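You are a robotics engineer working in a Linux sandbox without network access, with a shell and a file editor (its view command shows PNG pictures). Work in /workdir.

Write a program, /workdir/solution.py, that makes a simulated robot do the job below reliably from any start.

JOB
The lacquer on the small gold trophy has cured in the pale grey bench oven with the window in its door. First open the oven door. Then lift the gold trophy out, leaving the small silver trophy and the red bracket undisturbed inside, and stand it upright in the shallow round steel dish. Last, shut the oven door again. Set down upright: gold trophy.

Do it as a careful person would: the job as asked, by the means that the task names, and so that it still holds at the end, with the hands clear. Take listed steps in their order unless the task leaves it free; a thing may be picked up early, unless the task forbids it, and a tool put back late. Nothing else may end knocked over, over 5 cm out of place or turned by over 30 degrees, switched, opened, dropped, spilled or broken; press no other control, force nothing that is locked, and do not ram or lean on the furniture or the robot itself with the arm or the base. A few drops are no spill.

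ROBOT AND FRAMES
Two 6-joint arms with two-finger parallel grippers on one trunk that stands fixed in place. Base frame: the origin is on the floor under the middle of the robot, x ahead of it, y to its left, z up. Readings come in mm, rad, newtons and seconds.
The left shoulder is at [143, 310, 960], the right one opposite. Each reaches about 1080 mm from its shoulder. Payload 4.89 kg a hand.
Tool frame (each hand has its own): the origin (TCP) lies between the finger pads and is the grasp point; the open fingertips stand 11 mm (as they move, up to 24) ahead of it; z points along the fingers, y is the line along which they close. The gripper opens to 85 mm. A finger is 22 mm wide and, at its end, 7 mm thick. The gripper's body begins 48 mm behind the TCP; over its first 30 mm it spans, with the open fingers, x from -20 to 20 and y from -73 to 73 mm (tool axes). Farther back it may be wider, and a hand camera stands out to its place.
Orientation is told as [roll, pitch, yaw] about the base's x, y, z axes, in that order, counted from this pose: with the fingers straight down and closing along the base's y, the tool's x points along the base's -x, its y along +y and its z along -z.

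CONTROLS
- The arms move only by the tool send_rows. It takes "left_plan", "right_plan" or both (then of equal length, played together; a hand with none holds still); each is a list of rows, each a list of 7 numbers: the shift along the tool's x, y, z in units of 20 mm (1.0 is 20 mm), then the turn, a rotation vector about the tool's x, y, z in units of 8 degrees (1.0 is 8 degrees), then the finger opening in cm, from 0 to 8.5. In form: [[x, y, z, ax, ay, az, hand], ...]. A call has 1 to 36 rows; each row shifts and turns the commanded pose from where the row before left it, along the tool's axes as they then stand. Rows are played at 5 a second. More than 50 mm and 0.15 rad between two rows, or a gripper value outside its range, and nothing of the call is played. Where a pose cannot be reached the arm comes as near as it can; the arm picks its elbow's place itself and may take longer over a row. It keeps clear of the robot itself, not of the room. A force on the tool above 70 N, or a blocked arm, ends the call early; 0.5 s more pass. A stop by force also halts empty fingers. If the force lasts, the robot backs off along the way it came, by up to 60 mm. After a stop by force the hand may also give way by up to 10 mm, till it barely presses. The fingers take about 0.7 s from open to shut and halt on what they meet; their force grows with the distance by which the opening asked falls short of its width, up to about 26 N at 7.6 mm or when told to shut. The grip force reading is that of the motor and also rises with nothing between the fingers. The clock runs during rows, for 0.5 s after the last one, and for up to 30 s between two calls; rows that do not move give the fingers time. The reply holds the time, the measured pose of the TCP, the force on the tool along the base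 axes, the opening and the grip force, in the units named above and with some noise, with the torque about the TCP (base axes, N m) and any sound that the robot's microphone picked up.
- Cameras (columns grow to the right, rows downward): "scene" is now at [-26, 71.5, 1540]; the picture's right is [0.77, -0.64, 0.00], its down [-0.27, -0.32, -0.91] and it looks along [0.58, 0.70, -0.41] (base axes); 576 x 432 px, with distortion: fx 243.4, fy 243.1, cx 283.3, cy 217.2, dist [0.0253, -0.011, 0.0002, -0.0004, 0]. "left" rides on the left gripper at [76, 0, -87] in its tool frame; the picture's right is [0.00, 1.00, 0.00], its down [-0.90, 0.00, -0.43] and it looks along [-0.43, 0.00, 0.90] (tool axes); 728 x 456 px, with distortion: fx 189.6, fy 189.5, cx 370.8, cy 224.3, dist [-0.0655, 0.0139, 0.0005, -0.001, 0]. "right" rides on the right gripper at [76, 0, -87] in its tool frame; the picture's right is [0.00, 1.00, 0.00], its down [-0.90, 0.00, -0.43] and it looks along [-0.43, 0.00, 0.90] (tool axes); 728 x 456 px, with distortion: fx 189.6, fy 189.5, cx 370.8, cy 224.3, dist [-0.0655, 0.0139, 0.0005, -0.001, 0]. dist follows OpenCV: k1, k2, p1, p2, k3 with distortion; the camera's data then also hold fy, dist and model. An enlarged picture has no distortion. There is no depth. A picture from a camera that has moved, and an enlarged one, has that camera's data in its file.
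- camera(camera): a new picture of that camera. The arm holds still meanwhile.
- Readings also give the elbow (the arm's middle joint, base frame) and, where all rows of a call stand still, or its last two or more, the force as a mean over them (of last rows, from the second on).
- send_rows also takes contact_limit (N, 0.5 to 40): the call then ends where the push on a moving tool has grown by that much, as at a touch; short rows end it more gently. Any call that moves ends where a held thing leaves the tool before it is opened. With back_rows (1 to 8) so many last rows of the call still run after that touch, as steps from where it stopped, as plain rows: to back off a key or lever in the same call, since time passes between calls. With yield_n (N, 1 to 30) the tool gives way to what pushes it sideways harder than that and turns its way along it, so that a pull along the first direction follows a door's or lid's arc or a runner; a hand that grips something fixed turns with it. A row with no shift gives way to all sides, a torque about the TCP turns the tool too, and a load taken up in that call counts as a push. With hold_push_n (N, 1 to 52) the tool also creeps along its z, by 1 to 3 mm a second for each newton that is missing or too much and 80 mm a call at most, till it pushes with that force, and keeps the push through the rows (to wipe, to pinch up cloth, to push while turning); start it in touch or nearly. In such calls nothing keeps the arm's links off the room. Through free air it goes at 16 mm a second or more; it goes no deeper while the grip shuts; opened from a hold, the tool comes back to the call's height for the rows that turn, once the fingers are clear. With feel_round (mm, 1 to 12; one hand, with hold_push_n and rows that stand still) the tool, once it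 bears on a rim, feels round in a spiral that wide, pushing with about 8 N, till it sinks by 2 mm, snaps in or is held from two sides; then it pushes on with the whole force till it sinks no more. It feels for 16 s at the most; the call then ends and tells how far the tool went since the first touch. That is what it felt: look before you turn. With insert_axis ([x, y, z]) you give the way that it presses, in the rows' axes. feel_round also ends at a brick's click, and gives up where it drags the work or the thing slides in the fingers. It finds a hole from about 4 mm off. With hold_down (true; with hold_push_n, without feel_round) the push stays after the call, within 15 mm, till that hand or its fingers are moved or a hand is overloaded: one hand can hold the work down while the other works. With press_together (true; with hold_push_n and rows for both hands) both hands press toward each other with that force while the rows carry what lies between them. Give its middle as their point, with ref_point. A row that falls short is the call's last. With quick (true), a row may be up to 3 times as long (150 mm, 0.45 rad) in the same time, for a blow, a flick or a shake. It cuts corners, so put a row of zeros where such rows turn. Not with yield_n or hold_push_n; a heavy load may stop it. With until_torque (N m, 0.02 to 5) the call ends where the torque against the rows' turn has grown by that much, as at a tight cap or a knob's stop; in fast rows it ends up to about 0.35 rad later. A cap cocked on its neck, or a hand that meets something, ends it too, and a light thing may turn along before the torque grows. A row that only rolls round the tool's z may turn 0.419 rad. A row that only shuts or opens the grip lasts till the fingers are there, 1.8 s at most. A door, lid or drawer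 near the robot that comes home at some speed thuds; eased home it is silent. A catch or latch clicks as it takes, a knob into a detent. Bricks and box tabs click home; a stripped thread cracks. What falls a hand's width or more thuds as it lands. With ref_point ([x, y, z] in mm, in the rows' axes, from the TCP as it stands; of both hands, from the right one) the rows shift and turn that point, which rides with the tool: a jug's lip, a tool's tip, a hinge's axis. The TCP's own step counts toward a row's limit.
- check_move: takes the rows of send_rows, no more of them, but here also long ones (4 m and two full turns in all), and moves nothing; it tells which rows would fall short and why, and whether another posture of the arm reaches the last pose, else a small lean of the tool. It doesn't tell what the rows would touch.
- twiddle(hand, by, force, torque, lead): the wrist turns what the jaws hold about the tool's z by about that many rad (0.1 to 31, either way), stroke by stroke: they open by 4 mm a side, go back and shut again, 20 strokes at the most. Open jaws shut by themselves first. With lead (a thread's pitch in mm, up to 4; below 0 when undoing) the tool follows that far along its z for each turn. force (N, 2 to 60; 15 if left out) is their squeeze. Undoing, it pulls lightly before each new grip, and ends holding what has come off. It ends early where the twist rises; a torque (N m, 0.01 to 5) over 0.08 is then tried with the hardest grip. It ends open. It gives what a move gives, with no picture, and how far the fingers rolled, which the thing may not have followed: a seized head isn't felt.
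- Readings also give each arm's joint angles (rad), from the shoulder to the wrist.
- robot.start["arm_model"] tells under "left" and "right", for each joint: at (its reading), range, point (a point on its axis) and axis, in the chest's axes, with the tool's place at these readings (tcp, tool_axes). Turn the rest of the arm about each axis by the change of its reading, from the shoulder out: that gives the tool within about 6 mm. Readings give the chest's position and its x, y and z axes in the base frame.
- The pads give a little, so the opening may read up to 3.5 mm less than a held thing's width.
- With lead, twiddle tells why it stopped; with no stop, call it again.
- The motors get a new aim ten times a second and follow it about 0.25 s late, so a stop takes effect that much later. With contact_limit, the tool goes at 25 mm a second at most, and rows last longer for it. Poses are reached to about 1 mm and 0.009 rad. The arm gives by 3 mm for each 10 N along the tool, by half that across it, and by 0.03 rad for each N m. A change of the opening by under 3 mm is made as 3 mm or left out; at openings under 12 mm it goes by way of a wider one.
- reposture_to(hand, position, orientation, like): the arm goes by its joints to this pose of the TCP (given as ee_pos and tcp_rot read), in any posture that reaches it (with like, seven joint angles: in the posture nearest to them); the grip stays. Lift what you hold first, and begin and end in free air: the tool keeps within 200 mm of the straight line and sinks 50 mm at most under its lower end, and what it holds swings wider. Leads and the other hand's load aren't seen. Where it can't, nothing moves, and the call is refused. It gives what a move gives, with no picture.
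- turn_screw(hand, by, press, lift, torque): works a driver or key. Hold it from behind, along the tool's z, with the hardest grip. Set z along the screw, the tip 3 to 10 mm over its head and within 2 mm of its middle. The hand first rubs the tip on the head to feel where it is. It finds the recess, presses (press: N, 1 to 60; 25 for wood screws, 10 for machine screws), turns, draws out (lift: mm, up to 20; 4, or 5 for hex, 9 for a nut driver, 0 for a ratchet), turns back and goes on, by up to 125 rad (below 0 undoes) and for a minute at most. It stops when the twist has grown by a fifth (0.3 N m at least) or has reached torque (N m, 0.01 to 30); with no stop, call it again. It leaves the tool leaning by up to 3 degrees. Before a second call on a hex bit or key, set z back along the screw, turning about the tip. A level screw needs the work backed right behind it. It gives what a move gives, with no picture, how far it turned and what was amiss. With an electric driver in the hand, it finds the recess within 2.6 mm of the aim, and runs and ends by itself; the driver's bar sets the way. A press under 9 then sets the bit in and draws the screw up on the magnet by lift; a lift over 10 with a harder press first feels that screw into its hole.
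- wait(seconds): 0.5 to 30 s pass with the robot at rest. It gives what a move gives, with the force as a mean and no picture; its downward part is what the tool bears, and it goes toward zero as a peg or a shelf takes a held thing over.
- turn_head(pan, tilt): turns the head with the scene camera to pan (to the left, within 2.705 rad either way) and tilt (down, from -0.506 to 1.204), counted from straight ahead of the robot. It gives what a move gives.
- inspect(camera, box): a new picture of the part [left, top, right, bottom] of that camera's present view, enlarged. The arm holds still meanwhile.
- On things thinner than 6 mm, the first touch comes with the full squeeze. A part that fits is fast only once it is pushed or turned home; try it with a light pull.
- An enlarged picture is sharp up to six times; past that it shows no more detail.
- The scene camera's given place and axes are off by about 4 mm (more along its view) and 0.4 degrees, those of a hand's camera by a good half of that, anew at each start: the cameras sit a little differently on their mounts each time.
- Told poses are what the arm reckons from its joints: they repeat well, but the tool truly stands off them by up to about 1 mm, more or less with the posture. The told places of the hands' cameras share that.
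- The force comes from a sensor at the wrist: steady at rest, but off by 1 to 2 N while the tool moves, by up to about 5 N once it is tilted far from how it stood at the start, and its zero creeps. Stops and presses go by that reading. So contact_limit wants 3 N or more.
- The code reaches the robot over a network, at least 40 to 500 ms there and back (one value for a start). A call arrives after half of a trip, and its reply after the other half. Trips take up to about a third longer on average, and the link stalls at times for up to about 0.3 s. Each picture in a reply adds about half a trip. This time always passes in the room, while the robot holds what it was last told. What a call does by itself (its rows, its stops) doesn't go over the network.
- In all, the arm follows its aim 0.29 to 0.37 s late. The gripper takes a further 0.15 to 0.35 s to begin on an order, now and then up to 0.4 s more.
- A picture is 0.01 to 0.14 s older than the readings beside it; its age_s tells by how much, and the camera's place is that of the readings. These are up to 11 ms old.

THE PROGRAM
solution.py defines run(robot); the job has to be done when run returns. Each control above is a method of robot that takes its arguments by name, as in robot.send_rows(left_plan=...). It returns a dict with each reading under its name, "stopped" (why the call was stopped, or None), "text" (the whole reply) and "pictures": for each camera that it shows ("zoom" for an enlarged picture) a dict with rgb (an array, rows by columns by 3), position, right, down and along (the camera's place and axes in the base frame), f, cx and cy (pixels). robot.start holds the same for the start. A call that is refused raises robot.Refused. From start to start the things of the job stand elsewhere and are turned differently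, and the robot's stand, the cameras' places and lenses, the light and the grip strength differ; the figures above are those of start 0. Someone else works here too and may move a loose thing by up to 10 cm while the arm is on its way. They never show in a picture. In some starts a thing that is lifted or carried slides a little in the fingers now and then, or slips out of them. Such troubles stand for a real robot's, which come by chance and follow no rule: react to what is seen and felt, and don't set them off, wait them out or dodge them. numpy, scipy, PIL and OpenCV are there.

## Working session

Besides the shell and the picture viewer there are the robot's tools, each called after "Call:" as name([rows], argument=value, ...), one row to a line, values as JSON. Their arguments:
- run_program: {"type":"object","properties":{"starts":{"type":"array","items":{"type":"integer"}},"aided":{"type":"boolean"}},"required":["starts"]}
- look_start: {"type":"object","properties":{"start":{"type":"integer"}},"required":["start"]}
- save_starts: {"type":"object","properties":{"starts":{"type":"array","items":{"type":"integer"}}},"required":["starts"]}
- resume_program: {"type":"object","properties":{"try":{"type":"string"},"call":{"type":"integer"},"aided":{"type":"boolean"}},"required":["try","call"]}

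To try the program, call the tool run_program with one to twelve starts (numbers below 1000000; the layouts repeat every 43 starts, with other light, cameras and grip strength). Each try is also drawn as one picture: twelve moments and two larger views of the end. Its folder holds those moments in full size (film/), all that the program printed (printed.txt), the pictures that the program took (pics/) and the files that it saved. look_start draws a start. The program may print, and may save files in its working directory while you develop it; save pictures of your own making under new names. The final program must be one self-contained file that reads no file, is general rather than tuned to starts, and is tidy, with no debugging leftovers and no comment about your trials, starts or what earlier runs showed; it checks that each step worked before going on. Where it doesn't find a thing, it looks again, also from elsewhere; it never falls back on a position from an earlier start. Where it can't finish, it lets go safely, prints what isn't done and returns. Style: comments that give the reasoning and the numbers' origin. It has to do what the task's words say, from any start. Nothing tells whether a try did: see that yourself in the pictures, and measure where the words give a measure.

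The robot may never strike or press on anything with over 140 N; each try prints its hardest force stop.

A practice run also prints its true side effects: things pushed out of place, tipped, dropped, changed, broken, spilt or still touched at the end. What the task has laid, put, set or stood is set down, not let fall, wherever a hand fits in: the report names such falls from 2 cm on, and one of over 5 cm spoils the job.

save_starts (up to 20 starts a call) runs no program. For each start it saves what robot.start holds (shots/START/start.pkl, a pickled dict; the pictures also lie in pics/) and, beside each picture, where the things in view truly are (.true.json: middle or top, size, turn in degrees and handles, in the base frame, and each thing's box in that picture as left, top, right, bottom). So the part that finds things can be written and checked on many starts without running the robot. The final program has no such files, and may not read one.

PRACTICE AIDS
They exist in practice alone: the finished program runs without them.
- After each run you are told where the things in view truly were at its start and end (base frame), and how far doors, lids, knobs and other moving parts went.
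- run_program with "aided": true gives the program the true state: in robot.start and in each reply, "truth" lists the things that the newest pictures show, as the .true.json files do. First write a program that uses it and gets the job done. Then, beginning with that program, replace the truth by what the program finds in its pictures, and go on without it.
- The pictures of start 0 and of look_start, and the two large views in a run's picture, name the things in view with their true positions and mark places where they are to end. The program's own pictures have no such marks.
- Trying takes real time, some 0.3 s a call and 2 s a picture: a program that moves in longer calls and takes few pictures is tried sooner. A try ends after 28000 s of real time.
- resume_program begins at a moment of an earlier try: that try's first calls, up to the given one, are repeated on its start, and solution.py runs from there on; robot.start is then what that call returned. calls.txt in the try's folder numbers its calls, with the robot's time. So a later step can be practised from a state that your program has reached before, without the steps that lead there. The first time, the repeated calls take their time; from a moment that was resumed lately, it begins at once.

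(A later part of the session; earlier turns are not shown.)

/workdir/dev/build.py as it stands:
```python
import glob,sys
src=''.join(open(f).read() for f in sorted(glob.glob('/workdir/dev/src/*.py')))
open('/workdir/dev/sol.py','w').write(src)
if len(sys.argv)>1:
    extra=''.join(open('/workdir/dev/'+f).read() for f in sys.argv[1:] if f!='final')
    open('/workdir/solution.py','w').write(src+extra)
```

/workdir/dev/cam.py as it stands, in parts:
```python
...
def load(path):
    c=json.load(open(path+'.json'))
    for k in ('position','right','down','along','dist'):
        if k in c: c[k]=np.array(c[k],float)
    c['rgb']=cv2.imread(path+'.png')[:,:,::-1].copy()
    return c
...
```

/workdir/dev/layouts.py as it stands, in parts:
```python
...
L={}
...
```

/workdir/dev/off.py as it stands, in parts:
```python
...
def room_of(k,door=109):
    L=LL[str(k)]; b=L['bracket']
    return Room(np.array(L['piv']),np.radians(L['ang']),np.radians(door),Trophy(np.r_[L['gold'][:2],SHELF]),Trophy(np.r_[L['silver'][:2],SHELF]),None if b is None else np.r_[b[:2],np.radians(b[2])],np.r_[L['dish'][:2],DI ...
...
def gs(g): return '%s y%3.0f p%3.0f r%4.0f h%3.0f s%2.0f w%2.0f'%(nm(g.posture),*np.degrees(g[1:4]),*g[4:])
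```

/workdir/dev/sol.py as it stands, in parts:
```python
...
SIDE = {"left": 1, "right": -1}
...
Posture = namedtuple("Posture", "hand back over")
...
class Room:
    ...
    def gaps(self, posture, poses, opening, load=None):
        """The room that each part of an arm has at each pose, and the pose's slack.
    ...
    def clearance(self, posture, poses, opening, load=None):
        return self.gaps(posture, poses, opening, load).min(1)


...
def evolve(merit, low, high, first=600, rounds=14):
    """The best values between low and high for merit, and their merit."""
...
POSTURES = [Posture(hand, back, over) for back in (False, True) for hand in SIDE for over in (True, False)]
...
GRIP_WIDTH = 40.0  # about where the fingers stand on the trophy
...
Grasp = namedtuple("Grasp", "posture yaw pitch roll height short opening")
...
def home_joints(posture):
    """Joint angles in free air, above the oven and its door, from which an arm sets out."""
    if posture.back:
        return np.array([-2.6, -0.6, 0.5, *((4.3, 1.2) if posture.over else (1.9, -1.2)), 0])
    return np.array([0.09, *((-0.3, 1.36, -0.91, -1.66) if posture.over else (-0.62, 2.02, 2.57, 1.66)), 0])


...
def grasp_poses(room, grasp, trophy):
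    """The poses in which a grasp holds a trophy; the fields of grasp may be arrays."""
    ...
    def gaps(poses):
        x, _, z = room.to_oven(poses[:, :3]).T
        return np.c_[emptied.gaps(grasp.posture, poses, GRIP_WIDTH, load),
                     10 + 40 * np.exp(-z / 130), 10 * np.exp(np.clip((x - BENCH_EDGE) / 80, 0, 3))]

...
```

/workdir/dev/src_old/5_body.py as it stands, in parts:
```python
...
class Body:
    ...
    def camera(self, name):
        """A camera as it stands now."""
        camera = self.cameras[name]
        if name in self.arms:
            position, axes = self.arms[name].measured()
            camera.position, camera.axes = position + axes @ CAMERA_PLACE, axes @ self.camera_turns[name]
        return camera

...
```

```bash
cd /workdir; cp solution.py dev/final_v1.py; python3 dev/build.py logged.py; cat dev/off.py; cat dev/layouts.py; cat dev/chaos_drop.py
```

```text
import sys,json,time,os; sys.path.insert(0,'/workdir/dev')
os.environ['OMP_NUM_THREADS']=os.environ['OPENBLAS_NUM_THREADS']='1'
from sol import *
np.set_printoptions(precision=2,suppress=True,linewidth=170)
LL=json.load(open('/workdir/dev/layouts.json'))
def room_of(k,door=109):
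    L=LL[str(k)]; b=L['bracket']
    return Room(np.array(L['piv']),np.radians(L['ang']),np.radians(door),Trophy(np.r_[L['gold'][:2],SHELF]),Trophy(np.r_[L['silver'][:2],SHELF]),None if b is None else np.r_[b[:2],np.radians(b[2])],np.r_[L['dish'][:2],DISH_FLOOR])
def nm(p): return p.hand[0].upper()+' B'[p.back]+'uo'[p.over]
def gs(g): return '%s y%3.0f p%3.0f r%4.0f h%3.0f s%2.0f w%2.0f'%(nm(g.posture),*np.degrees(g[1:4]),*g[4:])
import json,pickle,numpy as np
L={}
for s in range(33):
    th={}
    for c in ['scene','left','right']:
        for t in json.load(open(f'shots/{s}/pics/000_{c}.true.json'))['things']:
            th.setdefault((t['name'],tuple(t['centre'])),t)
    T=list(th.values())
    if s==26: T=json.load(open('runs/006_start26/truth.json'))['truth']
    door=[t for t in T if t['name']=='curing oven door'][0]
    piv=np.array(door['pivot']); d=np.array(door['handles'][0])-piv
    ang=np.degrees(np.arctan2(d[1],d[0])-np.arctan2(-330,-36)); ang=round(((ang+180)%360-180)/15)*15
    a=np.radians(ang); R=np.array([[np.cos(a),np.sin(a),0],[-np.sin(a),np.cos(a),0],[0,0,1]])
    f=lambda t:[*np.round(R@(np.array(t['centre'])-piv))[:2].tolist(),t['yaw']-ang]
    tr=[f(t) for t in T if t['name']=='trophy']
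    br=[f(t) for t in T if 'bracket' in t['name']] or [None]
    L[s]=dict(piv=piv.tolist(),ang=ang,gold=tr[0],silver=tr[1],bracket=br[0],dish=[f(t) for t in T if 'dish' in t['name']][0])
    print(s,*[np.array(L[s][k]).astype(int).tolist() if L[s][k] else None for k in ('gold','silver','bracket')],end=' ; ' if s%2==0 else '\n')
json.dump(L,open('dev/layouts.json','w'))


# ---- development only: open the fingers once in mid-carry, to practise the recovery
_rng=np.random.default_rng(); _DROP=dict(after=float(_rng.choice([15,60,120,200,280,360])),done=False,gone=0.)
_follow=Arm.follow
def follow(self,path,contact_limit=None):
    o=dict(contact_limit=contact_limit)
    if self.hold and not _DROP['done'] and _STACK and _STACK[-1]=='carry' and len(path):
        d=_DROP['gone']+np.cumsum(np.linalg.norm(np.diff(np.r_[[self.position],path[:,:3]],axis=0),axis=1))
        room=_JOB[0].room
        near=np.linalg.norm((room.to_oven(path[:,:3])-room.dish)[:,:2],axis=1)<130
        k=np.flatnonzero((d>_DROP['after'])|near)
        if len(k):
            _DROP['done']=True
            if not _follow(self,path[:k[0]+1],**o): return False
            log('CHAOS drop after',_DROP['after'],room.to_oven(self.position))
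            self.grip(min(self.width()+14,85)); self.grip(0)
            return False
        _DROP['gone']=d[-1]
    return _follow(self,path,**o)
Arm.follow=follow
```

Call:
run_program(starts=[35,41], aided=true)

```text
start 35: the program ran to its end; ended at 237 s after 73 calls; force stops 0; side effects: none; picture: runs/040_start35/film.png
truly, at the start (base frame, mm): curing oven door middle [815.0, 79.0, 1074.0], turned to 0.0 degrees (shut 0.0, open 110.0); trophy middle [888.0, 118.0, 1048.0], turned 79.0 degrees; steel parts dish middle [776.0, -511.0, 913.0], turned -72.0 degrees; trophy middle [1032.0, 10.0, 1048.0], turned -115.0 degrees; powdered bracket middle [940.0, -23.0, 1018.0], turned 162.0 degrees; curing oven heat dial middle [818.0, -175.0, 1100.0], turned to 0.0 degrees (shut 0.0, open 90.0); curing oven stop button middle [821.0, -200.0, 960.0], slid to -0.0 (shut 0.0, open 5.0); curing oven start button middle [821.0, -150.0, 960.0], slid to -0.0 (shut 0.0, open 5.0)
truly, at the end (base frame, mm): curing oven door middle [815.0, 79.0, 1074.0], turned to -0.0 degrees (shut 0.0, open 110.0); trophy middle [773.0, -511.0, 956.0], turned 81.0 degrees; steel parts dish middle [776.0, -511.0, 913.0], turned -72.0 degrees; trophy middle [1032.0, 10.0, 1048.0], turned -115.0 degrees; powdered bracket middle [940.0, -23.0, 1018.0], turned 162.0 degrees
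truly, parts that move: curing oven door turns from 0 (shut) to 110 (open) degrees: 0 at the start, 0 to 109.1 on the way, -0 at the end; curing oven heat dial turns from 0 (shut) to 90 (open) degrees: 0 at the start, 0 to 0 on the way, 0 at the end; curing oven stop button slides from 0 (shut) to 5 (open) mm: -0 at the start, -0 to -0 on the way, -0 at the end; curing oven start button slides from 0 (shut) to 5 (open) mm: -0 at the start, -0 to -0 on the way, -0 at the end; curing oven fan turns from 0 (shut) to 360 (open) degrees: 0 at the start, 0 to 0 on the way, 0 at the end; paint shaker start button slides from 0 (shut) to 5 (open) mm: -0 at the start, -0 to -0 on the way, -0 at the end; paint shaker stop button slides from 0 (shut) to 5 (open) mm: -0 at the start, -0 to -0 on the way, -0 at the end; shaker clamp turns from 0 (shut) to 100 (open) degrees: -0 at the start, -0 to -0 on the way, -0 at the end
Done: the gold trophy stands in the dish and the oven is shut.

start 41: the program ran to its end; ended at 223 s after 80 calls; force stops 0; side effects: none; picture: runs/040_start41/film.png
truly, at the start (base frame, mm): curing oven door middle [765.0, 29.0, 1074.0], turned to 0.0 degrees (shut 0.0, open 110.0); trophy middle [859.0, 23.0, 1048.0], turned -126.0 degrees; steel parts dish middle [854.0, -436.0, 913.0], turned -164.0 degrees; trophy middle [983.0, -74.0, 1048.0], turned 91.0 degrees; powdered bracket middle [847.0, 126.0, 1018.0], turned -80.0 degrees; curing oven heat dial middle [768.0, -225.0, 1100.0], turned to 0.0 degrees (shut 0.0, open 90.0)
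truly, at the end (base frame, mm): curing oven door middle [765.0, 29.0, 1074.0], turned to 0.0 degrees (shut 0.0, open 110.0); trophy middle [852.0, -438.0, 956.0], turned -177.0 degrees; steel parts dish middle [854.0, -436.0, 913.0], turned -164.0 degrees; trophy middle [983.0, -74.0, 1048.0], turned 91.0 degrees; powdered bracket middle [847.0, 126.0, 1018.0], turned -80.0 degrees; curing oven heat dial middle [768.0, -225.0, 1100.0], turned to 0.0 degrees (shut 0.0, open 90.0)
truly, parts that move: curing oven door turns from 0 (shut) to 110 (open) degrees: 0 at the start, 0 to 108.8 on the way, 0 at the end; curing oven heat dial turns from 0 (shut) to 90 (open) degrees: 0 at the start, 0 to 0 on the way, 0 at the end; curing oven start button slides from 0 (shut) to 5 (open) mm: -0 at the start, -0 to -0 on the way, -0 at the end; curing oven stop button slides from 0 (shut) to 5 (open) mm: -0 at the start, -0 to -0 on the way, -0 at the end; curing oven fan turns from 0 (shut) to 360 (open) degrees: 0 at the start, 0 to 0 on the way, 0 at the end; paint shaker start button slides from 0 (shut) to 5 (open) mm: -0 at the start, -0 to -0 on the way, -0 at the end; paint shaker stop button slides from 0 (shut) to 5 (open) mm: -0 at the start, -0 to -0 on the way, -0 at the end; shaker clamp arm turns from 0 (shut) to 100 (open) degrees: -0 at the start, -0 to -0 on the way, -0 at the end
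Done: the gold trophy stands in the dish and the oven is shut.
```

Call:
save_starts(starts=[33,34,35,36,37,38,39,40,41,42])

```text
shots/33: start.pkl, pics/000_scene.true.json, pics/000_right.true.json, pics/000_left.true.json
shots/34: start.pkl, pics/000_scene.true.json, pics/000_right.true.json, pics/000_left.true.json
shots/35: start.pkl, pics/000_scene.true.json, pics/000_right.true.json, pics/000_left.true.json
shots/36: start.pkl, pics/000_scene.true.json, pics/000_right.true.json, pics/000_left.true.json
shots/37: start.pkl, pics/000_scene.true.json, pics/000_right.true.json, pics/000_left.true.json
shots/38: start.pkl, pics/000_scene.true.json, pics/000_right.true.json, pics/000_left.true.json
shots/39: start.pkl, pics/000_scene.true.json, pics/000_right.true.json, pics/000_left.true.json
shots/40: start.pkl, pics/000_scene.true.json, pics/000_right.true.json, pics/000_left.true.json
shots/41: start.pkl, pics/000_scene.true.json, pics/000_right.true.json, pics/000_left.true.json
shots/42: start.pkl, pics/000_scene.true.json, pics/000_right.true.json, pics/000_left.true.json
```

```bash
cd /workdir; sed -n '/plan_fetch/,/release cpu/p' runs/040_start35/log.txt | grep -v -e fit_ -e "^>" | cut -c1-190; echo; sed -n '/plan_fetch/,/release cpu/p' runs/040_start41/log.txt | grep -v -e fit_ -e "^>" -e repo| cut -c1-190; ls runs/039_start35/pics | grep png | tr '\n' ' '; ls runs/039_start35/film
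```

```text
    plan_fetch PLAN R u y -1 p 26 r   0 h 94 s 4 w85 [ -28.3 -769.     4. ] 6.7s
  #38 129s r send n3  [-355.9 -530.8  470.3] F [-2.5, 0.1, -1.8] w 85.3  
    find_path ends [78.2 20.2] [131   6] n25 room 19.4 1.2s
  #39 134s r send n14  [-113.5 -285.3  270.2] F [-2.9, -0.9, -0.9] w 85.3  
  #40 look right [319, 111, 511, 230]
  #41 look right [305, 55, 611, 246]
<< check_gold cpu 0s None gold [  84.6 -142.2   96. ] true mid [  84.6 -141.4  147.5]
    find_path ends [62.8 20.2] [131   6] n12 room 19.4 0.8s
  #42 138s r send n5  [ -34.4 -202.   208.9] F [-2.6, -0.7, -1.0] w 85.3  
  #43 look right [171, 21, 697, 350]
<< check_gold cpu 0s None gold [  84.1 -142.1   96. ] true mid [  84.6 -141.4  147.5]
    find_path ends [60.7 20.2] [138   6] n8 room 19.5 0.8s
  #44 141s r send n3  [  10.9 -158.1  184.5] F [-2.5, -0.9, -1.5] w 85.3  
  #45 look right [0, 0, 728, 456]
<< check_gold cpu 0s None gold [  84.1 -142.1   96. ] true mid [  84.6 -141.4  147.5]
    find_path ends [45.2 20.2] [2 6] n6 room 19.6 0.8s
  #46 145s r send n5  [  80.2 -142.3  192. ] F [-2.5, 0.0, -1.6] w 85.3  
  #47 147s r send n3  [  80.  -142.1  192.1] F [-3.5, 0.1, -1.5] w 45.1  
  #48 149s r send n4 cl9 [  79.9 -142.2  201. ] F [-2.6, -0.3, -4.2] w 45.1  
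    find_path ends [ 9.  24.6] [ 79 172] n35 room 9.0 1.4s
  #49 157s r send n27  [ -61.9 -616.5  160.6] F [-3.2, -0.5, -4.1] w 45.1  
  #50 look right [0, 0, 728, 456]
  #51 look scene [341, 210, 528, 349]
<<< check_hold cpu 0s R u y -1 p 25 r  -0 h 95 s 7 w85 held [ -58.3 -610.8   62.8] ax[0.03 -0.06 1.00] mid [ -57.  -613.8  114.7] true [ -57.7 -613.3  116.5]
    spot_dish [ -30.9 -768.1    4. ] 0.1s
<<< follow_dish cpu 0s True dish [ -30.9 -768.1    4. ] [array([ -27.8, -770.3,   12.5])]
    find_path ends [21.6 24.3] [172 172] n9 room 20.7 0.2s
  #52 160s r send n8  [ -38.2 -767.9  133.8] F [-2.9, 0.0, -4.3] w 45.1  
  #53 look right [0, 0, 728, 456]
  #54 look scene [349, 213, 531, 350]
<<< check_hold cpu 0s R u y -1 p 25 r  -0 h 95 s 6 w85 held [ -32.5 -767.7   36.3] ax[-0.00 -0.00 1.00] mid [ -32.6 -767.8   88.3] true [ -33.8 -767.3   89.5]
    spot_dish [ -29.4 -770.2    4. ] 0.1s
<<< follow_dish cpu 0s True dish [ -29.4 -770.2    4. ] [array([ -27.8, -770.3,   12.5])]
  #55 wait [0.6, -1.2, 1.0] [-2.9, 0.1, -4.0]
  #56 167s r send n27 cl3 [ -35.2 -770.   100.2] F [-1.7, 0.0, -0.9] w 45.1 STOP stopped in row 17 (right hand): the force on the tool changed by as much as was asked; the commanded pose now
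  #57 169s r send n3  [ -35.2 -770.   100.2] F [-1.6, -0.3, -1.2] w 45.1  
  #58 wait [0.5, -1.3, 1.1] [-1.8, -0.2, -1.3]
<< lower cpu 0s True
  #59 172s r send n3  [ -35.3 -770.   100.2] F [-2.4, -0.2, -1.4] w 82.1  
<< release cpu 0s None gold [ -29.7 -769.9    2.7] true mid [ -30.8 -770.3   55.5]

    plan_fetch PLAN R u y 18 p 20 r  -0 h 95 s 6 w85 [  97.8 -643.8    4. ] 7.1s
  #38 118s r send n3  [-304.7 -481.3  470.3] F [1.8, 0.3, 2.1] w 85.1  
    find_path ends [78.2 19.8] [131   3] n23 room 19.6 1.1s
  #39 122s r send n12  [-107.5 -288.2  287.1] F [2.2, -0.7, 1.9] w 85.1  
  #40 look right [306, 77, 506, 202]
  #41 look right [255, 11, 586, 218]
<< check_gold cpu 0s None gold [ 104.9 -187.    96. ] true mid [ 105.7 -186.3  148.1]
    find_path ends [63.7 19.8] [131   3] n12 room 19.6 0.9s
  #42 125s r send n5  [ -25.1 -217.4  219.1] F [2.2, -0.1, 1.5] w 85.1  
  #43 look right [83, 0, 628, 341]
<< check_gold cpu 0s None gold [ 104.9 -186.9   96. ] true mid [ 105.7 -186.3  148.1]
    find_path ends [70.5 19.8] [7 3] n8 room 19.5 0.8s
  #44 128s r send n4  [  46.6 -195.9  179.7] F [1.7, -0.5, 1.5] w 85.1  
  #45 look right [0, 0, 728, 456]
<< check_gold cpu 0s None gold [ 104.8 -186.9   96. ] true mid [ 105.7 -186.3  148.1]
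    find_path ends [37.1 19.8] [3 3] n5 room 19.6 0.7s
  #46 131s r send n4  [  99.5 -188.   192.8] F [2.0, -0.2, 1.6] w 85.1  
  #47 133s r send n3  [  99.5 -188.5  192.9] F [2.1, -0.4, 1.7] w 44.9  
  #48 134s r send n4 cl9 [  99.2 -188.   201.9] F [2.1, 0.0, -1.2] w 44.9  
    find_path ends [ 9.1 24.4] [ 79 172] n36 room 9.1 1.5s
  #49 142s r send n27  [ -45.6 -585.5  161.1] F [1.8, -0.6, -0.3] w 44.9  
  #50 look right [0, 0, 728, 456]
  #51 look scene [341, 165, 474, 265]
<<< check_hold cpu 0s R u y 18 p 20 r  -1 h 95 s 8 w85 held [ -39.7 -574.2   64.3] ax[0.01 -0.14 0.99] mid [ -39.  -581.5  115.7] true [ -40.1 -581.3  117.1]
    spot_dish None 0.1s
<<< follow_dish cpu 0s False dish [  97.8 -643.8    4. ] [array([ 100.9, -645.3,   13.1])]
    find_path ends [21.6 24.3] [172 172] n10 room 20.5 0.9s
  #52 146s r send n9  [  91.5 -638.9  132.9] F [1.4, -0.7, 0.5] w 44.9  
  #53 look right [0, 0, 728, 456]
  #54 look scene [335, 157, 479, 265]
<<< check_hold cpu 0s R u y 18 p 24 r  -1 h 96 s 4 w85 held [ 100.4 -643.4   36.1] ax[-0.06 0.03 1.00] mid [  97.1 -642.1   88. ] true [  96.9 -642.3   88.1]
    spot_dish [  99.8 -643.3    4. ] 0.1s
<<< follow_dish cpu 0s True dish [  99.8 -643.3    4. ] [array([ 100.9, -645.3,   13.1])]
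    find_path ends [24.3 24.3] [172 172] n3 room 24.0 0.1s
  #55 148s r send n2  [  96.2 -641.1  133.1] F [1.3, -0.5, 0.4] w 44.9  
  #56 look right [0, 0, 728, 456]
  #57 look scene [335, 157, 479, 264]
<<< check_hold cpu 0s R u y 18 p 20 r  -1 h 94 s 7 w85 held [  95.7 -642.3   36.5] ax[0.06 -0.03 1.00] mid [  98.9 -643.7   88.4] true [  98.9 -643.3   88.1]
    spot_dish [ 100.3 -644.4    4. ] 0.1s
<<< follow_dish cpu 0s True dish [ 100.3 -644.4    4. ] [array([ 100.9, -645.3,   13.1])]
    find_path ends [24.3 24.4] [172 172] n3 room 24.1 0.1s
  #58 149s r send n2  [  94.  -640.   131.9] F [1.0, 0.1, 0.8] w 44.9  
  #59 look right [0, 0, 728, 456]
  #60 look scene [336, 157, 479, 264]
<<< check_hold cpu 0s R u y 18 p 21 r  -1 h 94 s 7 w85 held [ 101.2 -645.5   35.5] ax[-0.02 0.01 1.00] mid [ 100.3 -644.7   87.4] true [  99.9 -644.3   88.1]
    spot_dish [ 100.9 -647.7    4. ] 0.1s
<<< follow_dish cpu 0s True dish [ 100.9 -647.7    4. ] [array([ 100.9, -645.3,   13.1])]
  #61 wait [-2.6, -2.0, 0.7] [1.1, 0.1, 0.6]
  #62 155s r send n27 cl3 [  94.5 -643.3  101. ] F [1.1, 0.1, 3.4] w 44.9 STOP stopped in row 16 (right hand): the force on the tool changed by as much as was asked; the commanded pose now l
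  #63 156s r send n3  [  94.6 -643.4  101. ] F [1.1, 0.0, 2.9] w 44.9  
  #64 wait [-3.0, -2.1, 0.7] [1.1, 0.2, 3.0]
<< lower cpu 0s True
  #65 159s r send n3  [  94.6 -643.3  101. ] F [1.3, -0.2, 3.3] w 82.8  
<< release cpu 0s None gold [ 100.5 -647.6    4.4] true mid [  98.9 -647.3   56.1]
000_left.png 000_right.png 000_scene.png 006_zoom.png 007_zoom.png 008_zoom.png 009_zoom.png 012_zoom.png 015_zoom.png 027_zoom.png 029_zoom.png 031_zoom.png 034_zoom.png 035_zoom.png 039_zoom.png 040_zoom.png 043_zoom.png 044_zoom.png 047_zoom.png 048_zoom.png 052_zoom.png 053_zoom.png 056_zoom.png 058_zoom.png 068_zoom.png 070_zoom.png 073_zoom.png 076_zoom.png 077_zoom.png 079_zoom.png 080_zoom.png 084_zoom.png 085_zoom.png 088_zoom.png 089_zoom.png 091_zoom.png 092_zoom.png 096_zoom.png 097_zoom.png 099_zoom.png 102_zoom.png 111_zoom.png 113_zoom.png 116_zoom.png 119_zoom.png 120_zoom.png 123_zoom.png 124_zoom.png 127_zoom.png 128_zoom.png 131_zoom.png 132_zoom.png 134_zoom.png 136_zoom.png 137_zoom.png 141_zoom.png 142_zoom.png 144_zoom.png 145_zoom.png 147_zoom.png 148_zoom.png 151_zoom.png 153_zoom.png 155_zoom.png 158_zoom.png 160_zoom.png 162_zoom.png 164_zoom.png 167_zoom.png 179_zoom.png 00_0s.png
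01_24s.png
02_77s.png
03_100s.png
04_126s.png
05_155s.png
06_174s.png
07_217s.png
08_257s.png
09_313s.png
10_371s.png
11_433s.png
```

```bash
cd /workdir; sed -i 's/range(33)/range(43)/' dev/layouts.py; python3 - <<'E'
s=open('/workdir/dev/layouts.py').read()
s=s.replace("    door=[t for","    if s==36: T=T+[dict(name='trophy',centre=[1050,-93,1048],yaw=-67)]; T=T[::-1]\n    door=[t for")
s=s.replace("print(s,*[","print(s,L[s]['piv'][:2],*[").replace("('gold','silver','bracket')],end=' ; ' if s%2==0 else '\\n')","('gold','silver','bracket','dish')],'r=%.0f'%np.hypot(*L[s]['dish'][:2]))")
open('/workdir/dev/layouts.py','w').write(s)
E
python3 dev/layouts.py
```

```text
0 [419.0, 716.0] [141, -168, -183] [204, -232, 109] [187, -74, -1] [-71, -480, -122] r=485
1 [803.0, 210.0] [81, -230, -155] [218, -280, 153] [196, -80, -60] [20, -605, 85] r=605
2 [753.0, 260.0] [237, -63, 154] [110, -255, -154] [98, -85, 160] [-72, -475, -97] r=480
3 [853.0, 260.0] [74, -86, 30] [69, -165, -37] [169, -275, -152] [-96, -652, -16] r=659
4 [803.0, 210.0] [180, -93, 29] [64, -129, 178] [238, -211, 126] [-75, -495, 67] r=501
5 [853.0, 260.0] [88, -93, 90] [168, -239, 65] [84, -225, -8] [109, -625, -44] r=634
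6 [853.0, 260.0] [184, -81, -88] [176, -203, -92] [257, -242, 55] [0, -638, -113] r=638
7 [753.0, 160.0] [66, -210, 169] [203, -97, 169] [112, -97, -174] [-42, -419, -123] r=421
8 [753.0, 210.0] [76, -53, -167] [81, -141, -89] [185, -172, 131] [15, -675, 158] r=675
9 [853.0, 260.0] [136, -102, 114] [255, -181, 171] [103, -191, 152] [-49, -588, 92] r=590
10 [753.0, 210.0] [230, -295, 67] [133, -259, -92] [153, -151, 37] [-100, -482, 133] r=492
11 [853.0, 160.0] [107, -142, 40] [183, -262, -63] [242, -173, -3] [-25, -709, 88] r=709
12 [703.0, 210.0] [79, -64, 137] [171, -291, 37] [123, -155, -11] [106, -587, 28] r=596
13 [853.0, 460.0] [167, -237, 16] [83, -161, -58] [222, -86, 110] [-100, -577, -20] r=586
14 [753.0, 260.0] [204, -138, -1] [144, -290, -143] [122, -152, 76] [78, -586, 63] r=591
15 [753.0, 160.0] [253, -71, -70] [103, -245, 153] [222, -281, 135] [-38, -495, 113] r=496
16 [803.0, 160.0] [68, -53, -160] [140, -245, 97] [228, -138, -4] [-97, -543, 66] r=552
17 [753.0, 360.0] [139, -182, -177] [240, -255, 103] [194, -108, -7] [-32, -699, 117] r=700
18 [803.0, 110.0] [119, -302, 149] [81, -121, 57] [186, -182, -93] [-86, -465, 118] r=473
19 [803.0, 160.0] [224, -252, 123] [111, -172, 112] [96, -76, 50] [-40, -751, -64] r=752
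20 [803.0, 210.0] [254, -158, 130] [235, -277, -62] [136, -97, -75] [-101, -444, 61] r=455
21 [853.0, 260.0] [235, -255, 112] [110, -193, 30] [85, -72, 94] [-102, -390, 74] r=403
22 [803.0, 160.0] [243, -156, 143] [175, -288, 36] [146, -135, 160] [-63, -453, 65] r=457
23 [753.0, 210.0] [221, -154, 114] [161, -243, 98] None [90, -648, 4] r=654
24 [803.0, 210.0] [229, -216, 96] [234, -291, 165] [123, -266, 89] [-4, -589, -82] r=589
25 [803.0, 210.0] [207, -244, 156] [111, -228, 169] [118, -137, 158] [-90, -410, 82] r=420
26 [1070.0, 76.0] [162, -59, 0] [178, -294, 76] [226, -207, 55] [96, -593, 150] r=601
27 [803.0, 160.0] [68, -81, 31] [216, -234, -122] [127, -244, -67] [-78, -723, 143] r=727
28 [753.0, 160.0] [229, -124, -172] [135, -144, -165] [212, -219, 179] [-111, -414, 80] r=429
29 [803.0, 210.0] [188, -96, 12] [171, -255, 175] [89, -107, 175] [-73, -620, 148] r=624
30 [803.0, 260.0] [211, -232, 141] [92, -203, -155] [249, -92, 113] [-93, -605, 163] r=612
31 [803.0, 260.0] [80, -98, -75] [209, -244, 46] [206, -89, -70] [-10, -738, -36] r=738
32 [753.0, 210.0] [86, -81, 151] [78, -155, 9] [141, -217, -7] [-50, -678, 101] r=680
33 [803.0, 160.0] [198, -301, -21] [110, -137, 118] [208, -64, 7] [-87, -735, 47] r=740
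34 [853.0, 160.0] [110, -167, -116] [179, -269, -7] [203, -156, 122] [-82, -307, 29] r=318
35 [803.0, 260.0] [85, -142, 79] [229, -250, -115] [137, -283, 162] [-27, -771, -72] r=771
36 [803.0, 210.0] [247, -303, -67] [151, -290, 140] [153, -116, 12] [-112, -705, -115] r=714
37 [753.0, 160.0] [88, -154, -6] [89, -68, 39] [170, -196, 102] [-50, -526, 136] r=528
38 [753.0, 210.0] [226, -248, -139] [76, -305, 21] [212, -94, -9] [-66, -706, -101] r=709
39 [703.0, 210.0] [120, -155, -28] [224, -253, 11] [239, -128, 142] [109, -586, -180] r=596
40 [853.0, 260.0] [139, -117, 69] [77, -188, -123] [69, -82, -87] [-85, -462, 46] r=470
41 [753.0, 210.0] [106, -187, -126] [230, -284, 91] [94, -84, -80] [101, -646, -164] r=654
42 [753.0, 260.0] [215, -158, 68] [101, -141, 135] [231, -272, 77] [-108, -680, 40] r=689
```

```bash
cd /workdir; cat > dev/r1.py <<'E'
from off import *
k=int(sys.argv[1])
room=room_of(k); room.parked={h:home_joints(Posture(h,False,False)) for h in SIDE}
emptied=replace(room,gold=None)
for posture in POSTURES:
    def merit(v):
        g=Grasp(posture,*v.T[:6]); P=grasp_poses(room,g,room.gold)
        return np.minimum(room.clearance(posture,P,g.opening),emptied.clearance(posture,P,GRIP_WIDTH))
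    best=[]
    for roll in (0,np.pi,-np.pi):
        for rep in range(2):
            best.append(evolve(merit,[-1.35,-0.45,roll-0.5,25,-4,44],[1.35,0.9,roll+0.5,110,31,85],1500,30))
    v,m=max(best,key=lambda p:p[1]); g=Grasp(posture,*v)
    G=room.gaps(posture,grasp_poses(room,g,room.gold),g.opening)[0]
    o=np.argsort(G)[:5]
    print(k,gs(g),'%.1f'%m,[(int(i),round(float(G[i]),1)) for i in o],len(G),flush=True)
E
ulimit -v 1400000; (python3 dev/r1.py 36; python3 dev/r1.py 21) > /tmp/a.txt 2>&1 & (python3 dev/r1.py 26) > /tmp/b.txt 2>&1; wait; cat /tmp/a.txt /tmp/b.txt; python3 -c "
import json;L=json.load(open('dev/layouts.json'));print(L['26'],L['36'])"
```

```text
36 L o y-24 p-22 r   9 h 94 s31 w54 -33.9 [(145, -33.9), (67, -33.8), (96, -33.6), (90, -32.3), (89, -32.3)] 154
36 L u y-20 p 16 r 151 h 65 s31 w68 -23.7 [(89, -23.7), (145, -23.7), (40, -23.6), (90, -22.6), (38, -21.9)] 154
36 R o y -1 p-11 r  29 h110 s31 w70 -35.4 [(98, -35.4), (20, -35.4), (32, -35.3), (28, -35.0), (24, -34.7)] 154
36 R u y -3 p 19 r-151 h 55 s31 w58 -32.2 [(98, -32.2), (32, -31.9), (28, -30.4), (24, -28.7), (41, -28.3)] 154
36 LBo y-10 p-22 r  -4 h 55 s31 w79 -53.6 [(87, -53.6), (145, -53.4), (65, -53.3), (47, -50.3), (66, -50.0)] 154
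36 LBu y-10 p 17 r 158 h 25 s31 w78 -51.3 [(87, -51.3), (145, -51.3), (88, -41.9), (22, -31.3), (40, -30.3)] 154
36 RBo y-30 p-20 r  29 h110 s31 w45 -16.9 [(40, -16.9), (145, -16.9), (68, -16.6), (42, -16.1), (38, -14.4)] 154
36 RBu y-25 p 15 r -28 h 94 s31 w45 1.7 [(0, 1.7), (21, 1.7), (68, 1.8), (145, 2.4), (1, 2.8)] 154
21 L o y-12 p-23 r -11 h 96 s31 w52 -21.7 [(66, -21.7), (64, -21.7), (145, -21.5), (63, -20.6), (62, -20.2)] 154
21 L u y -8 p 16 r-154 h 25 s31 w48 -12.8 [(61, -12.8), (62, -12.8), (145, -12.8), (43, -12.5), (64, -10.3)] 154
21 R o y 20 p-26 r  29 h 89 s31 w44 -38.6 [(67, -38.6), (98, -38.6), (66, -38.5), (50, -33.3), (68, -31.7)] 154
21 R u y  9 p 20 r-179 h 25 s31 w78 -29.6 [(98, -29.6), (145, -29.6), (34, -10.4), (32, -10.0), (35, -9.5)] 154
21 LBo y -8 p-22 r   4 h 89 s31 w85 -25.0 [(88, -25.0), (145, -25.0), (66, -24.9), (87, -18.1), (65, -17.0)] 154
21 LBu y -5 p 17 r 169 h 25 s31 w49 -16.7 [(88, -16.7), (145, -16.7), (87, -13.2), (43, -11.6), (62, -6.9)] 154
21 RBo y 15 p-23 r -15 h 98 s31 w47 -22.0 [(66, -22.0), (67, -22.0), (145, -21.9), (34, -18.1), (68, -17.3)] 154
21 RBu y 10 p 18 r 151 h 25 s31 w54 -5.8 [(34, -5.8), (145, -5.7), (67, -5.5), (33, -0.3), (30, -0.3)] 154
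26 L o y 19 p-23 r-159 h 25 s31 w57 -385.7 [(145, -385.7), (33, -51.1), (29, -44.0), (35, -40.9), (70, -40.5)] 154
26 L u y 19 p 17 r-151 h 25 s31 w84 -385.7 [(145, -385.7), (23, -17.9), (21, -13.5), (19, -12.9), (7, -10.9)] 154
26 R o y 53 p-23 r-194 h 25 s31 w85 -117.1 [(97, -117.1), (145, -117.1), (152, -105.4), (96, -96.6), (98, -89.7)] 154
26 R u y 53 p 17 r-183 h 25 s31 w53 -117.1 [(145, -117.1), (97, -117.1), (96, -96.6), (98, -89.7), (152, -36.0)] 154
26 LBo y 22 p-23 r-160 h 25 s31 w54 -385.7 [(145, -385.7), (33, -49.5), (29, -42.3), (43, -41.1), (70, -40.8)] 154
26 LBu y 21 p 17 r 154 h 25 s31 w78 -385.7 [(145, -385.7), (21, -9.1), (1, -5.4), (17, -5.1), (5, -4.9)] 154
26 RBo y 61 p-23 r -11 h 25 s31 w72 -93.0 [(145, -93.0), (64, -76.8), (65, -70.0), (66, -60.2), (68, -60.1)] 154
26 RBu y 61 p 17 r-157 h 25 s31 w44 -93.0 [(145, -93.0), (81, -40.3), (86, -34.1), (101, -31.7), (110, -26.8)] 154
{'piv': [1070.0, 76.0, 900.0], 'ang': -45, 'gold': [162.0, -59.0, 0.0], 'silver': [178.0, -294.0, 76.0], 'bracket': [226.0, -207.0, 55.0], 'dish': [96.0, -593.0, 150.0]} {'piv': [803.0, 210.0, 900.0], 'ang': 0, 'gold': [247.0, -303.0, -67], 'silver': [151.0, -290.0, 140.0], 'bracket': [153.0, -116.0, 12.0], 'dish': [-112.0, -705.0, -115.0]}
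```

```bash
cd /workdir; cat > solution.py <<'E'
import numpy as np
def run(robot):
    r=robot.start
    print([l[:400] for l in r['text'].split('\n') if l.startswith(('right_ee','right_tcp','right_grip','stopped','clock')) or not l.startswith(('left','right','chest','head'))])
    for k in range(2):
        r=robot.camera(camera='scene')
        print([(t['centre'],t.get('yaw'),t.get('size')) for t in r.get('truth',[]) if t['name']=='trophy'])
        robot.wait(seconds=1.5)
    robot.inspect(camera='scene',box=[200,120,500,345]); robot.camera(camera='right')
E
```

```text
(no output)
```

Call:
resume_program(try="039_start35", call=85, aided=true)

```text
start 35: the program ran to its end; ended at 248 s after 6 calls; force stops 0; side effects: trophy tipped; trophy on the floor; trophy was dropped, not set down; trophy was let fall 94 cm into its place; picture: runs/042_start35/film.png
truly, at the start (base frame, mm): curing oven door middle [815.0, 79.0, 1074.0], turned to 0.0 degrees (shut 0.0, open 110.0); trophy middle [888.0, 118.0, 1048.0], turned 79.0 degrees; steel parts dish middle [776.0, -511.0, 913.0], turned -72.0 degrees; trophy middle [1032.0, 10.0, 1048.0], turned -115.0 degrees; powdered bracket middle [940.0, -23.0, 1018.0], turned 162.0 degrees; curing oven heat dial middle [818.0, -175.0, 1100.0], turned to 0.0 degrees (shut 0.0, open 90.0); curing oven stop button middle [821.0, -200.0, 960.0], slid to -0.0 (shut 0.0, open 5.0); curing oven start button middle [821.0, -150.0, 960.0], slid to -0.0 (shut 0.0, open 5.0)
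truly, at the end (base frame, mm): curing oven door middle [629.0, 307.0, 1074.0], turned to 109.1 degrees (shut 0.0, open 110.0); trophy middle [562.0, -326.0, 19.0], turned 151.0 degrees; steel parts dish middle [776.0, -511.0, 913.0], turned -72.0 degrees; trophy middle [1032.0, 10.0, 1048.0], turned -115.0 degrees; powdered bracket middle [940.0, -23.0, 1018.0], turned 162.0 degrees; curing oven heat dial middle [818.0, -175.0, 1100.0], turned to 0.0 degrees (shut 0.0, open 90.0); curing oven stop button middle [821.0, -200.0, 960.0], slid to -0.0 (shut 0.0, open 5.0); curing oven start button middle [821.0, -150.0, 960.0], slid to -0.0 (shut 0.0, open 5.0); paint shaker start button middle [861.0, -490.0, 935.0], slid to -0.0 (shut 0.0, open 5.0); paint shaker stop button middle [861.0, -540.0, 935.0], slid to -0.0 (shut 0.0, open 5.0); shaker clamp middle [990.0, -600.0, 1156.0], turned to -0.0 degrees (shut 0.0, open 100.0); shaker clamp arm middle [998.0, -600.0, 1132.0], turned to -0.0 degrees (shut 0.0, open 100.0); shaker cradle middle [1015.0, -600.0, 1030.0], slid to -0.0 (shut -15.0, open 15.0)
truly, parts that move: curing oven door turns from 0 (shut) to 110 (open) degrees: 0 at the start, 0 to 109.1 on the way, 109.1 at the end; curing oven heat dial turns from 0 (shut) to 90 (open) degrees: 0 at the start, 0 to 0 on the way, 0 at the end; curing oven stop button slides from 0 (shut) to 5 (open) mm: -0 at the start, -0 to -0 on the way, -0 at the end; curing oven start button slides from 0 (shut) to 5 (open) mm: -0 at the start, -0 to -0 on the way, -0 at the end; paint shaker start button slides from 0 (shut) to 5 (open) mm: -0 at the start, -0 to -0 on the way, -0 at the end; paint shaker stop button slides from 0 (shut) to 5 (open) mm: -0 at the start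, -0 to -0 on the way, -0 at the end; shaker clamp turns from 0 (shut) to 100 (open) degrees: -0 at the start, -0 to -0 on the way, -0 at the end; shaker clamp arm turns from 0 (shut) to 100 (open) degrees: -0 at the start, -0 to -0 on the way, -0 at the end
['clock: 242.1', 'right_ee_pos: [727.9, -288.0, 1058.7]', 'right_tcp_rot: [0.143, -1.074, -0.073]', 'right_gripper_width: 5.1', 'right_gripper_force: 2.0', 'stopped in row 24 (right hand): the held thing left the tool; the commanded pose is now the measured one']
[([562.0, -327.0, 20.0], 157.0, [43.0, 43.0, 104.0]), ([1032.0, 10.0, 1048.0], -115.0, [43.0, 43.0, 104.0])]
[([562.0, -326.0, 19.0], 151.0, [43.0, 43.0, 104.0]), ([1032.0, 10.0, 1048.0], -115.0, [43.0, 43.0, 104.0])]
```

Call:
resume_program(try="039_start41", call=58, aided=true)

```text
start 41: the program ran to its end; ended at 155 s after 6 calls; force stops 0; side effects: trophy tipped; picture: runs/043_start41/film.png
truly, at the start (base frame, mm): curing oven door middle [765.0, 29.0, 1074.0], turned to 0.0 degrees (shut 0.0, open 110.0); trophy middle [859.0, 23.0, 1048.0], turned -126.0 degrees; steel parts dish middle [854.0, -436.0, 913.0], turned -164.0 degrees; trophy middle [983.0, -74.0, 1048.0], turned 91.0 degrees; powdered bracket middle [847.0, 126.0, 1018.0], turned -80.0 degrees; curing oven heat dial middle [768.0, -225.0, 1100.0], turned to 0.0 degrees (shut 0.0, open 90.0)
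truly, at the end (base frame, mm): curing oven door middle [579.0, 256.0, 1074.0], turned to 108.8 degrees (shut 0.0, open 110.0); trophy middle [748.0, -84.0, 945.0], turned -94.0 degrees; steel parts dish middle [854.0, -436.0, 913.0], turned -164.0 degrees; trophy middle [983.0, -74.0, 1048.0], turned 91.0 degrees; powdered bracket middle [847.0, 126.0, 1018.0], turned -80.0 degrees; curing oven heat dial middle [768.0, -225.0, 1100.0], turned to 0.0 degrees (shut 0.0, open 90.0); curing oven start button middle [771.0, -200.0, 960.0], slid to -0.0 (shut 0.0, open 5.0); curing oven stop button middle [771.0, -250.0, 960.0], slid to -0.0 (shut 0.0, open 5.0); curing oven fan middle [1098.0, 30.0, 1120.0], turned to 0.0 degrees (shut 0.0, open 360.0)
truly, parts that move: curing oven door turns from 0 (shut) to 110 (open) degrees: 0 at the start, 0 to 108.8 on the way, 108.8 at the end; curing oven heat dial turns from 0 (shut) to 90 (open) degrees: 0 at the start, 0 to 0 on the way, 0 at the end; curing oven start button slides from 0 (shut) to 5 (open) mm: -0 at the start, -0 to -0 on the way, -0 at the end; curing oven stop button slides from 0 (shut) to 5 (open) mm: -0 at the start, -0 to -0 on the way, -0 at the end; curing oven fan turns from 0 (shut) to 360 (open) degrees: 0 at the start, 0 to 0 on the way, 0 at the end
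['clock: 151.1', 'right_ee_pos: [678.5, -116.7, 1056.8]', 'right_tcp_rot: [0.428, 1.473, -2.688]', 'right_gripper_width: 0.0', 'right_gripper_force: 21.4', 'heard: thud', 'stopped in row 14 (right hand): the held thing left the tool; the commanded pose is now the measured one']
[([748.0, -84.0, 945.0], -94.0, [43.0, 43.0, 104.0]), ([983.0, -74.0, 1048.0], 91.0, [43.0, 43.0, 104.0])]
[([748.0, -84.0, 945.0], -94.0, [43.0, 43.0, 104.0]), ([983.0, -74.0, 1048.0], 91.0, [43.0, 43.0, 104.0])]
```

```bash
cd /workdir; python3 dev/build.py final; wc -l solution.py; for f in $(grep -l "held thing left" runs/*/log.txt); do echo "== $f"; grep -e "held thing left" -e PLAN -e CHAOS -e "^<* search_bench" -e "^<* survey" $f | sed 's/stopped in row \([0-9]*\) .*/slip row \1/' | cut -c1-170; done | tail -n 90
```

```text
2093 solution.py
== runs/008_start1/log.txt
right at [ 826.5  -72.6 1001.5] err [-12.2   4.5   1.2] ang 0.016 F [-8.3, 1.0, 2.3] w 0.0 30.5 stop slip row 2
    ["right joints allow a turn about the tool's z of: [2.967, -2.967]", 'stops so far: 1, the hardest at 70 N', 'slip row 2
== runs/028_start46/log.txt
PLAN R u y 21 p 30 r  -4 h105 s11 w66 [ -96. -652.    4.]
  #45 129s r send n24  [ 821.   127.9 1140.1] F [1.5, 0.7, 0.6] w 0.0 STOP slip row 5
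== runs/028_start59/log.txt
PLAN R u y 61 p 10 r 179 h 76 s18 w85 [ -97. -543.    4.]
  #46 136s r send n25  [ 676.6 -280.6 1076.6] F [4.7, 0.2, 0.1] w 0.0 STOP slip row 21
== runs/029_start48/log.txt
PLAN R u y 36 p 32 r   0 h 74 s 7 w76 [ 109. -625.    4.]
  #45 116s r send n31  [ 754.9  -55.1 1093.6] F [-0.3, -1.1, -0.8] w 32.8 STOP slip row 14
== runs/029_start50/log.txt
PLAN R o y  2 p 14 r   0 h 81 s 5 w85 [ -42. -419.    4.]
  #54 124s r send n12  [ 685.7 -145.8 1088.1] F [-0.4, -2.5, -0.7] w 18.5 STOP slip row 7
== runs/029_start54/log.txt
PLAN R u y 28 p 27 r  -0 h 81 s 3 w85 [ -25. -709.    4.]
  #45 117s r send n28  [ 761.7 -394.2 1084.8] F [-0.7, -0.3, 1.7] w 0.0 STOP slip row 22
== runs/029_start56/log.txt
PLAN L u y -8 p 20 r   2 h101 s 5 w79 [-100. -577.    4.]
  #45 126s l send n31  [ 737.8    8.7 1100.6] F [-1.3, -1.4, 1.0] w 17.5 STOP slip row 26
== runs/032_start7/log.txt
< survey cpu 3s True gold [  65.6 -210.5   96. ] true mid [  66.6 -210.8  148.6] silver [201.3 -98.1  96. ] [204.  -98.3 148.6] bracket [114.3 -97.4   3.3]
PLAN R u y  4 p 23 r  -0 h 97 s 5 w85 [ -43.7 -418.     4. ]
  #48 136s r send n9  [ -53.9 -276.8  184.2] F [2.9, 1.3, 4.3] w 26.8 STOP slip row 9
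< search_bench cpu 3s True gold [ -55.5 -250.2   15.6] ax[-0.98 -0.18 0.05] true mid [-106.6 -260.1   19.6]
PLAN R u y -1 p  9 r 179 h 61 s15 w76 [ -43.7 -418.1    4. ]
== runs/033_start28/log.txt
< survey cpu 6s True gold [ 230.4 -123.4   96. ] true mid [ 229.5 -125.5  148.8] silver [ 133.7 -144.6   96. ] [ 135.5 -145.4  148.8] bracket [ 212.3 -218.9    3.1]
    plan_fetch PLAN R u y-11 p 13 r  -1 h109 s11 w57 [-112.5 -413.7    4. ] 18.9s
  #60 202s r send n8  [-123.2 -414.   162.1] F [0.1, 1.6, -0.1] w 4.3 STOP slip row 8
< search_bench cpu 5s True gold [ -95.2 -416.9   22.2] ax[-0.55 -0.76 0.35] true mid [-123.1 -456.9   40.8]
    plan_fetch PLAN R o y-17 p 57 r-180 h 76 s 7 w78 [-112.  -413.5    4. ] 19.7s
< search_bench cpu 6s True gold [ -72.4 -554.7    0. ] true mid [ -72.2 -556.    52.8]
    plan_fetch PLAN R u y 71 p 14 r 180 h 97 s 2 w85 [-111.9 -413.6    4. ] 5.5s
== runs/033_start8/log.txt
< survey cpu 6s True gold [ 77.3 -53.6  96. ] true mid [ 75.4 -53.1 147.7] silver [  80.9 -141.6   96. ] [  80.3 -141.1  147.7] bracket [ 185.4 -173.8    2.3]
    plan_fetch PLAN R u y 51 p 23 r  -0 h101 s21 w49 [  13.4 -673.4    4. ] 28.2s
  #50 169s r send n29  [ -93.6 -406.7  159.9] F [2.7, -0.8, -0.2] w 17.2 STOP slip row 23
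< search_bench cpu 6s True gold [ -80.2 -305.8   -0.9] true mid [ -80.8 -305.9   51.7]
    plan_fetch PLAN R u y-15 p 27 r-180 h 82 s 5 w85 [  12.7 -674.1    4. ] 6.4s
<< search_bench cpu 6s True gold [  34.2 -674.3    3.1] true mid [  32.9 -675.    55.7]
== runs/035_start27/log.txt
< survey cpu 5s True gold [ 68.6 -81.5  96. ] true mid [ 68.8 -81.7 148.5] silver [ 215.  -234.8   96. ] [ 216.3 -235.2  148.5] bracket [ 127.5 -244.1    5.1]
    plan_fetch PLAN R u y 51 p 23 r  -1 h 93 s 8 w79 [ -80.2 -721.7    4. ] 6.3s
  #48 144s r send n20  [ -84.6 -366.   150.2] F [-3.1, -2.0, 3.0] w 19.2 STOP slip row 20
< search_bench cpu 5s True gold [ -82.3 -275.6    0.7] true mid [ -80.8 -276.2   52.5]
    plan_fetch PLAN R o y 36 p 16 r  -0 h 95 s-3 w85 [ -80.4 -721.9    4. ] 4.3s
  #85 220s r send n13  [ -79.9 -274.5  127.6] F [-2.6, -2.5, 3.2] w 0.0 STOP slip row 1
< search_bench cpu 4s True gold [ -82.2 -275.6   -0.1] true mid [ -81.8 -276.2   52.5]
    plan_fetch PLAN R o y 37 p 14 r   0 h 96 s 2 w85 [ -80.4 -721.9    4. ] 4.3s
== runs/035_start3/log.txt
< survey cpu 5s True gold [ 73.7 -86.5  96. ] true mid [ 75.  -86.7 148.4] silver [  68.8 -166.    96. ] [  69.6 -165.7  148.4] bracket [ 167.9 -275.1    3.6]
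    plan_fetch PLAN R u y 18 p 33 r  -3 h101 s13 w65 [ -99.2 -650.2    4. ] 31.5s
CHAOS drop after 280.0 [ -76.9 -289.5  170. ]
< search_bench cpu 4s True gold [ -76.  -266.1   18.3] ax[0.39 0.92 0.01] true mid [ -54.7 -219.1   19.4]
    plan_fetch PLAN R u y  5 p  6 r 178 h 61 s 9 w77 [ -99.2 -650.3    4. ] 12.8s
  #79 244s r send n15  [ -90.5 -304.3  110.5] F [0.0, 0.5, 1.0] w 0.0 STOP slip row 7
< search_bench cpu 4s True gold [-131.4 -258.3   15. ] ax[0.50 0.86 0.07] true mid [-105.6 -213.8   19.4]
    plan_fetch PLAN R u y  5 p  7 r 180 h 66 s 9 w60 [ -99.3 -650.3    4. ] 14.3s
  #109 321s r send n15  [ -87.6 -509.2  132.7] F [-0.2, 0.4, 0.7] w 12.9 STOP slip row 15
< search_bench cpu 4s True gold [ -74.4 -542.3   13.8] ax[0.76 -0.64 0.08] true mid [ -34.4 -576.2   19.4]
    plan_fetch PLAN R u y -5 p  8 r 180 h 70 s 8 w50 [-102.  -652.5    4. ] 11.7s
== runs/035_start30/log.txt
< survey cpu 5s True gold [ 213.5 -232.6   96. ] true mid [ 211.7 -231.8  148.2] silver [  91.9 -203.    96. ] [  92.7 -202.8  148.2] bracket [248.6 -93.4   2. ]
    plan_fetch PLAN L u y 14 p 15 r   0 h101 s11 w80 [ -95.4 -602.8    4. ] 11.8s
CHAOS drop after 360.0 [ -83.4 -335.7  173.6]
< search_bench cpu 3s True gold [ -58.3 -359.6   17.2] ax[0.53 -0.85 0.02] true mid [ -31.3 -403.7   19.2]
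    plan_fetch PLAN R u y -4 p -9 r  -3 h 50 s10 w62 [-121.9 -200.    16.3] ax[1.00 0.00 0.05] 55.9s
  #82 247s r send n9  [ -73.8 -200.3   61.1] F [-0.9, 0.0, 0.6] w 0.0 STOP slip row 9
< search_bench cpu 4s True gold [-127.3 -221.2   17.8] ax[1.00 -0.09 0.04] true mid [ -75.3 -225.7   19.2]
    plan_fetch PLAN R u y -0 p  8 r 180 h 65 s 9 w62 [ -95.4 -602.9    4. ] 12.8s
  #112 324s r send n36  [ -93.4 -337.3  110.9] F [-1.2, -1.2, 2.2] w 23.6 STOP slip row 36
< search_bench cpu 4s True gold [  -2.8 -299.1   17.4] ax[-0.98 -0.20 0.03] true mid [ -54.3 -309.7   19.2]
    plan_fetch PLAN R u y -1 p  9 r 180 h 64 s 9 w62 [ -95.4 -603.     4. ] 13.0s
== runs/038_start15/log.txt
< survey cpu 6s True gold [253.6 -70.9  96. ] true mid [252.7 -70.9 147.6] silver [ 102.  -245.2   96. ] [ 102.6 -244.8  147.6] bracket [ 222.8 -281.8    2.4]
    plan_fetch PLAN RBo y 24 p-13 r  -3 h 98 s14 w52 [ 220. -110.   96.] 49.3s
  #60 190s r send n14  [ 222.3 -104.9  216.7] F [-3.9, -0.6, 5.5] w 0.0 STOP slip row 7
< survey cpu 8s True gold [237.4 -88.9  96. ] true mid [236.7 -88.7 147.7] silver [ 102.2 -245.2   96. ] [ 102.7 -244.6  147.7] bracket [ 224.  -282.1    2.3]
    plan_fetch PLAN RBo y 19 p-11 r  -0 h 92 s10 w66 [ 220. -170.   96.] 22.5s
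<< survey cpu 5s True gold [ 226.  -171.5   96. ] true mid [ 225.7 -171.6  147.7] silver [ 102.6 -245.1   96. ] [ 102.6 -244.6  147.7] bracket [ 222.3 -282.1    2.4]
    plan_fetch PLAN R u y-10 p 17 r  -0 h 90 s13 w68 [ -41.1 -494.     4. ] 9.2s
```

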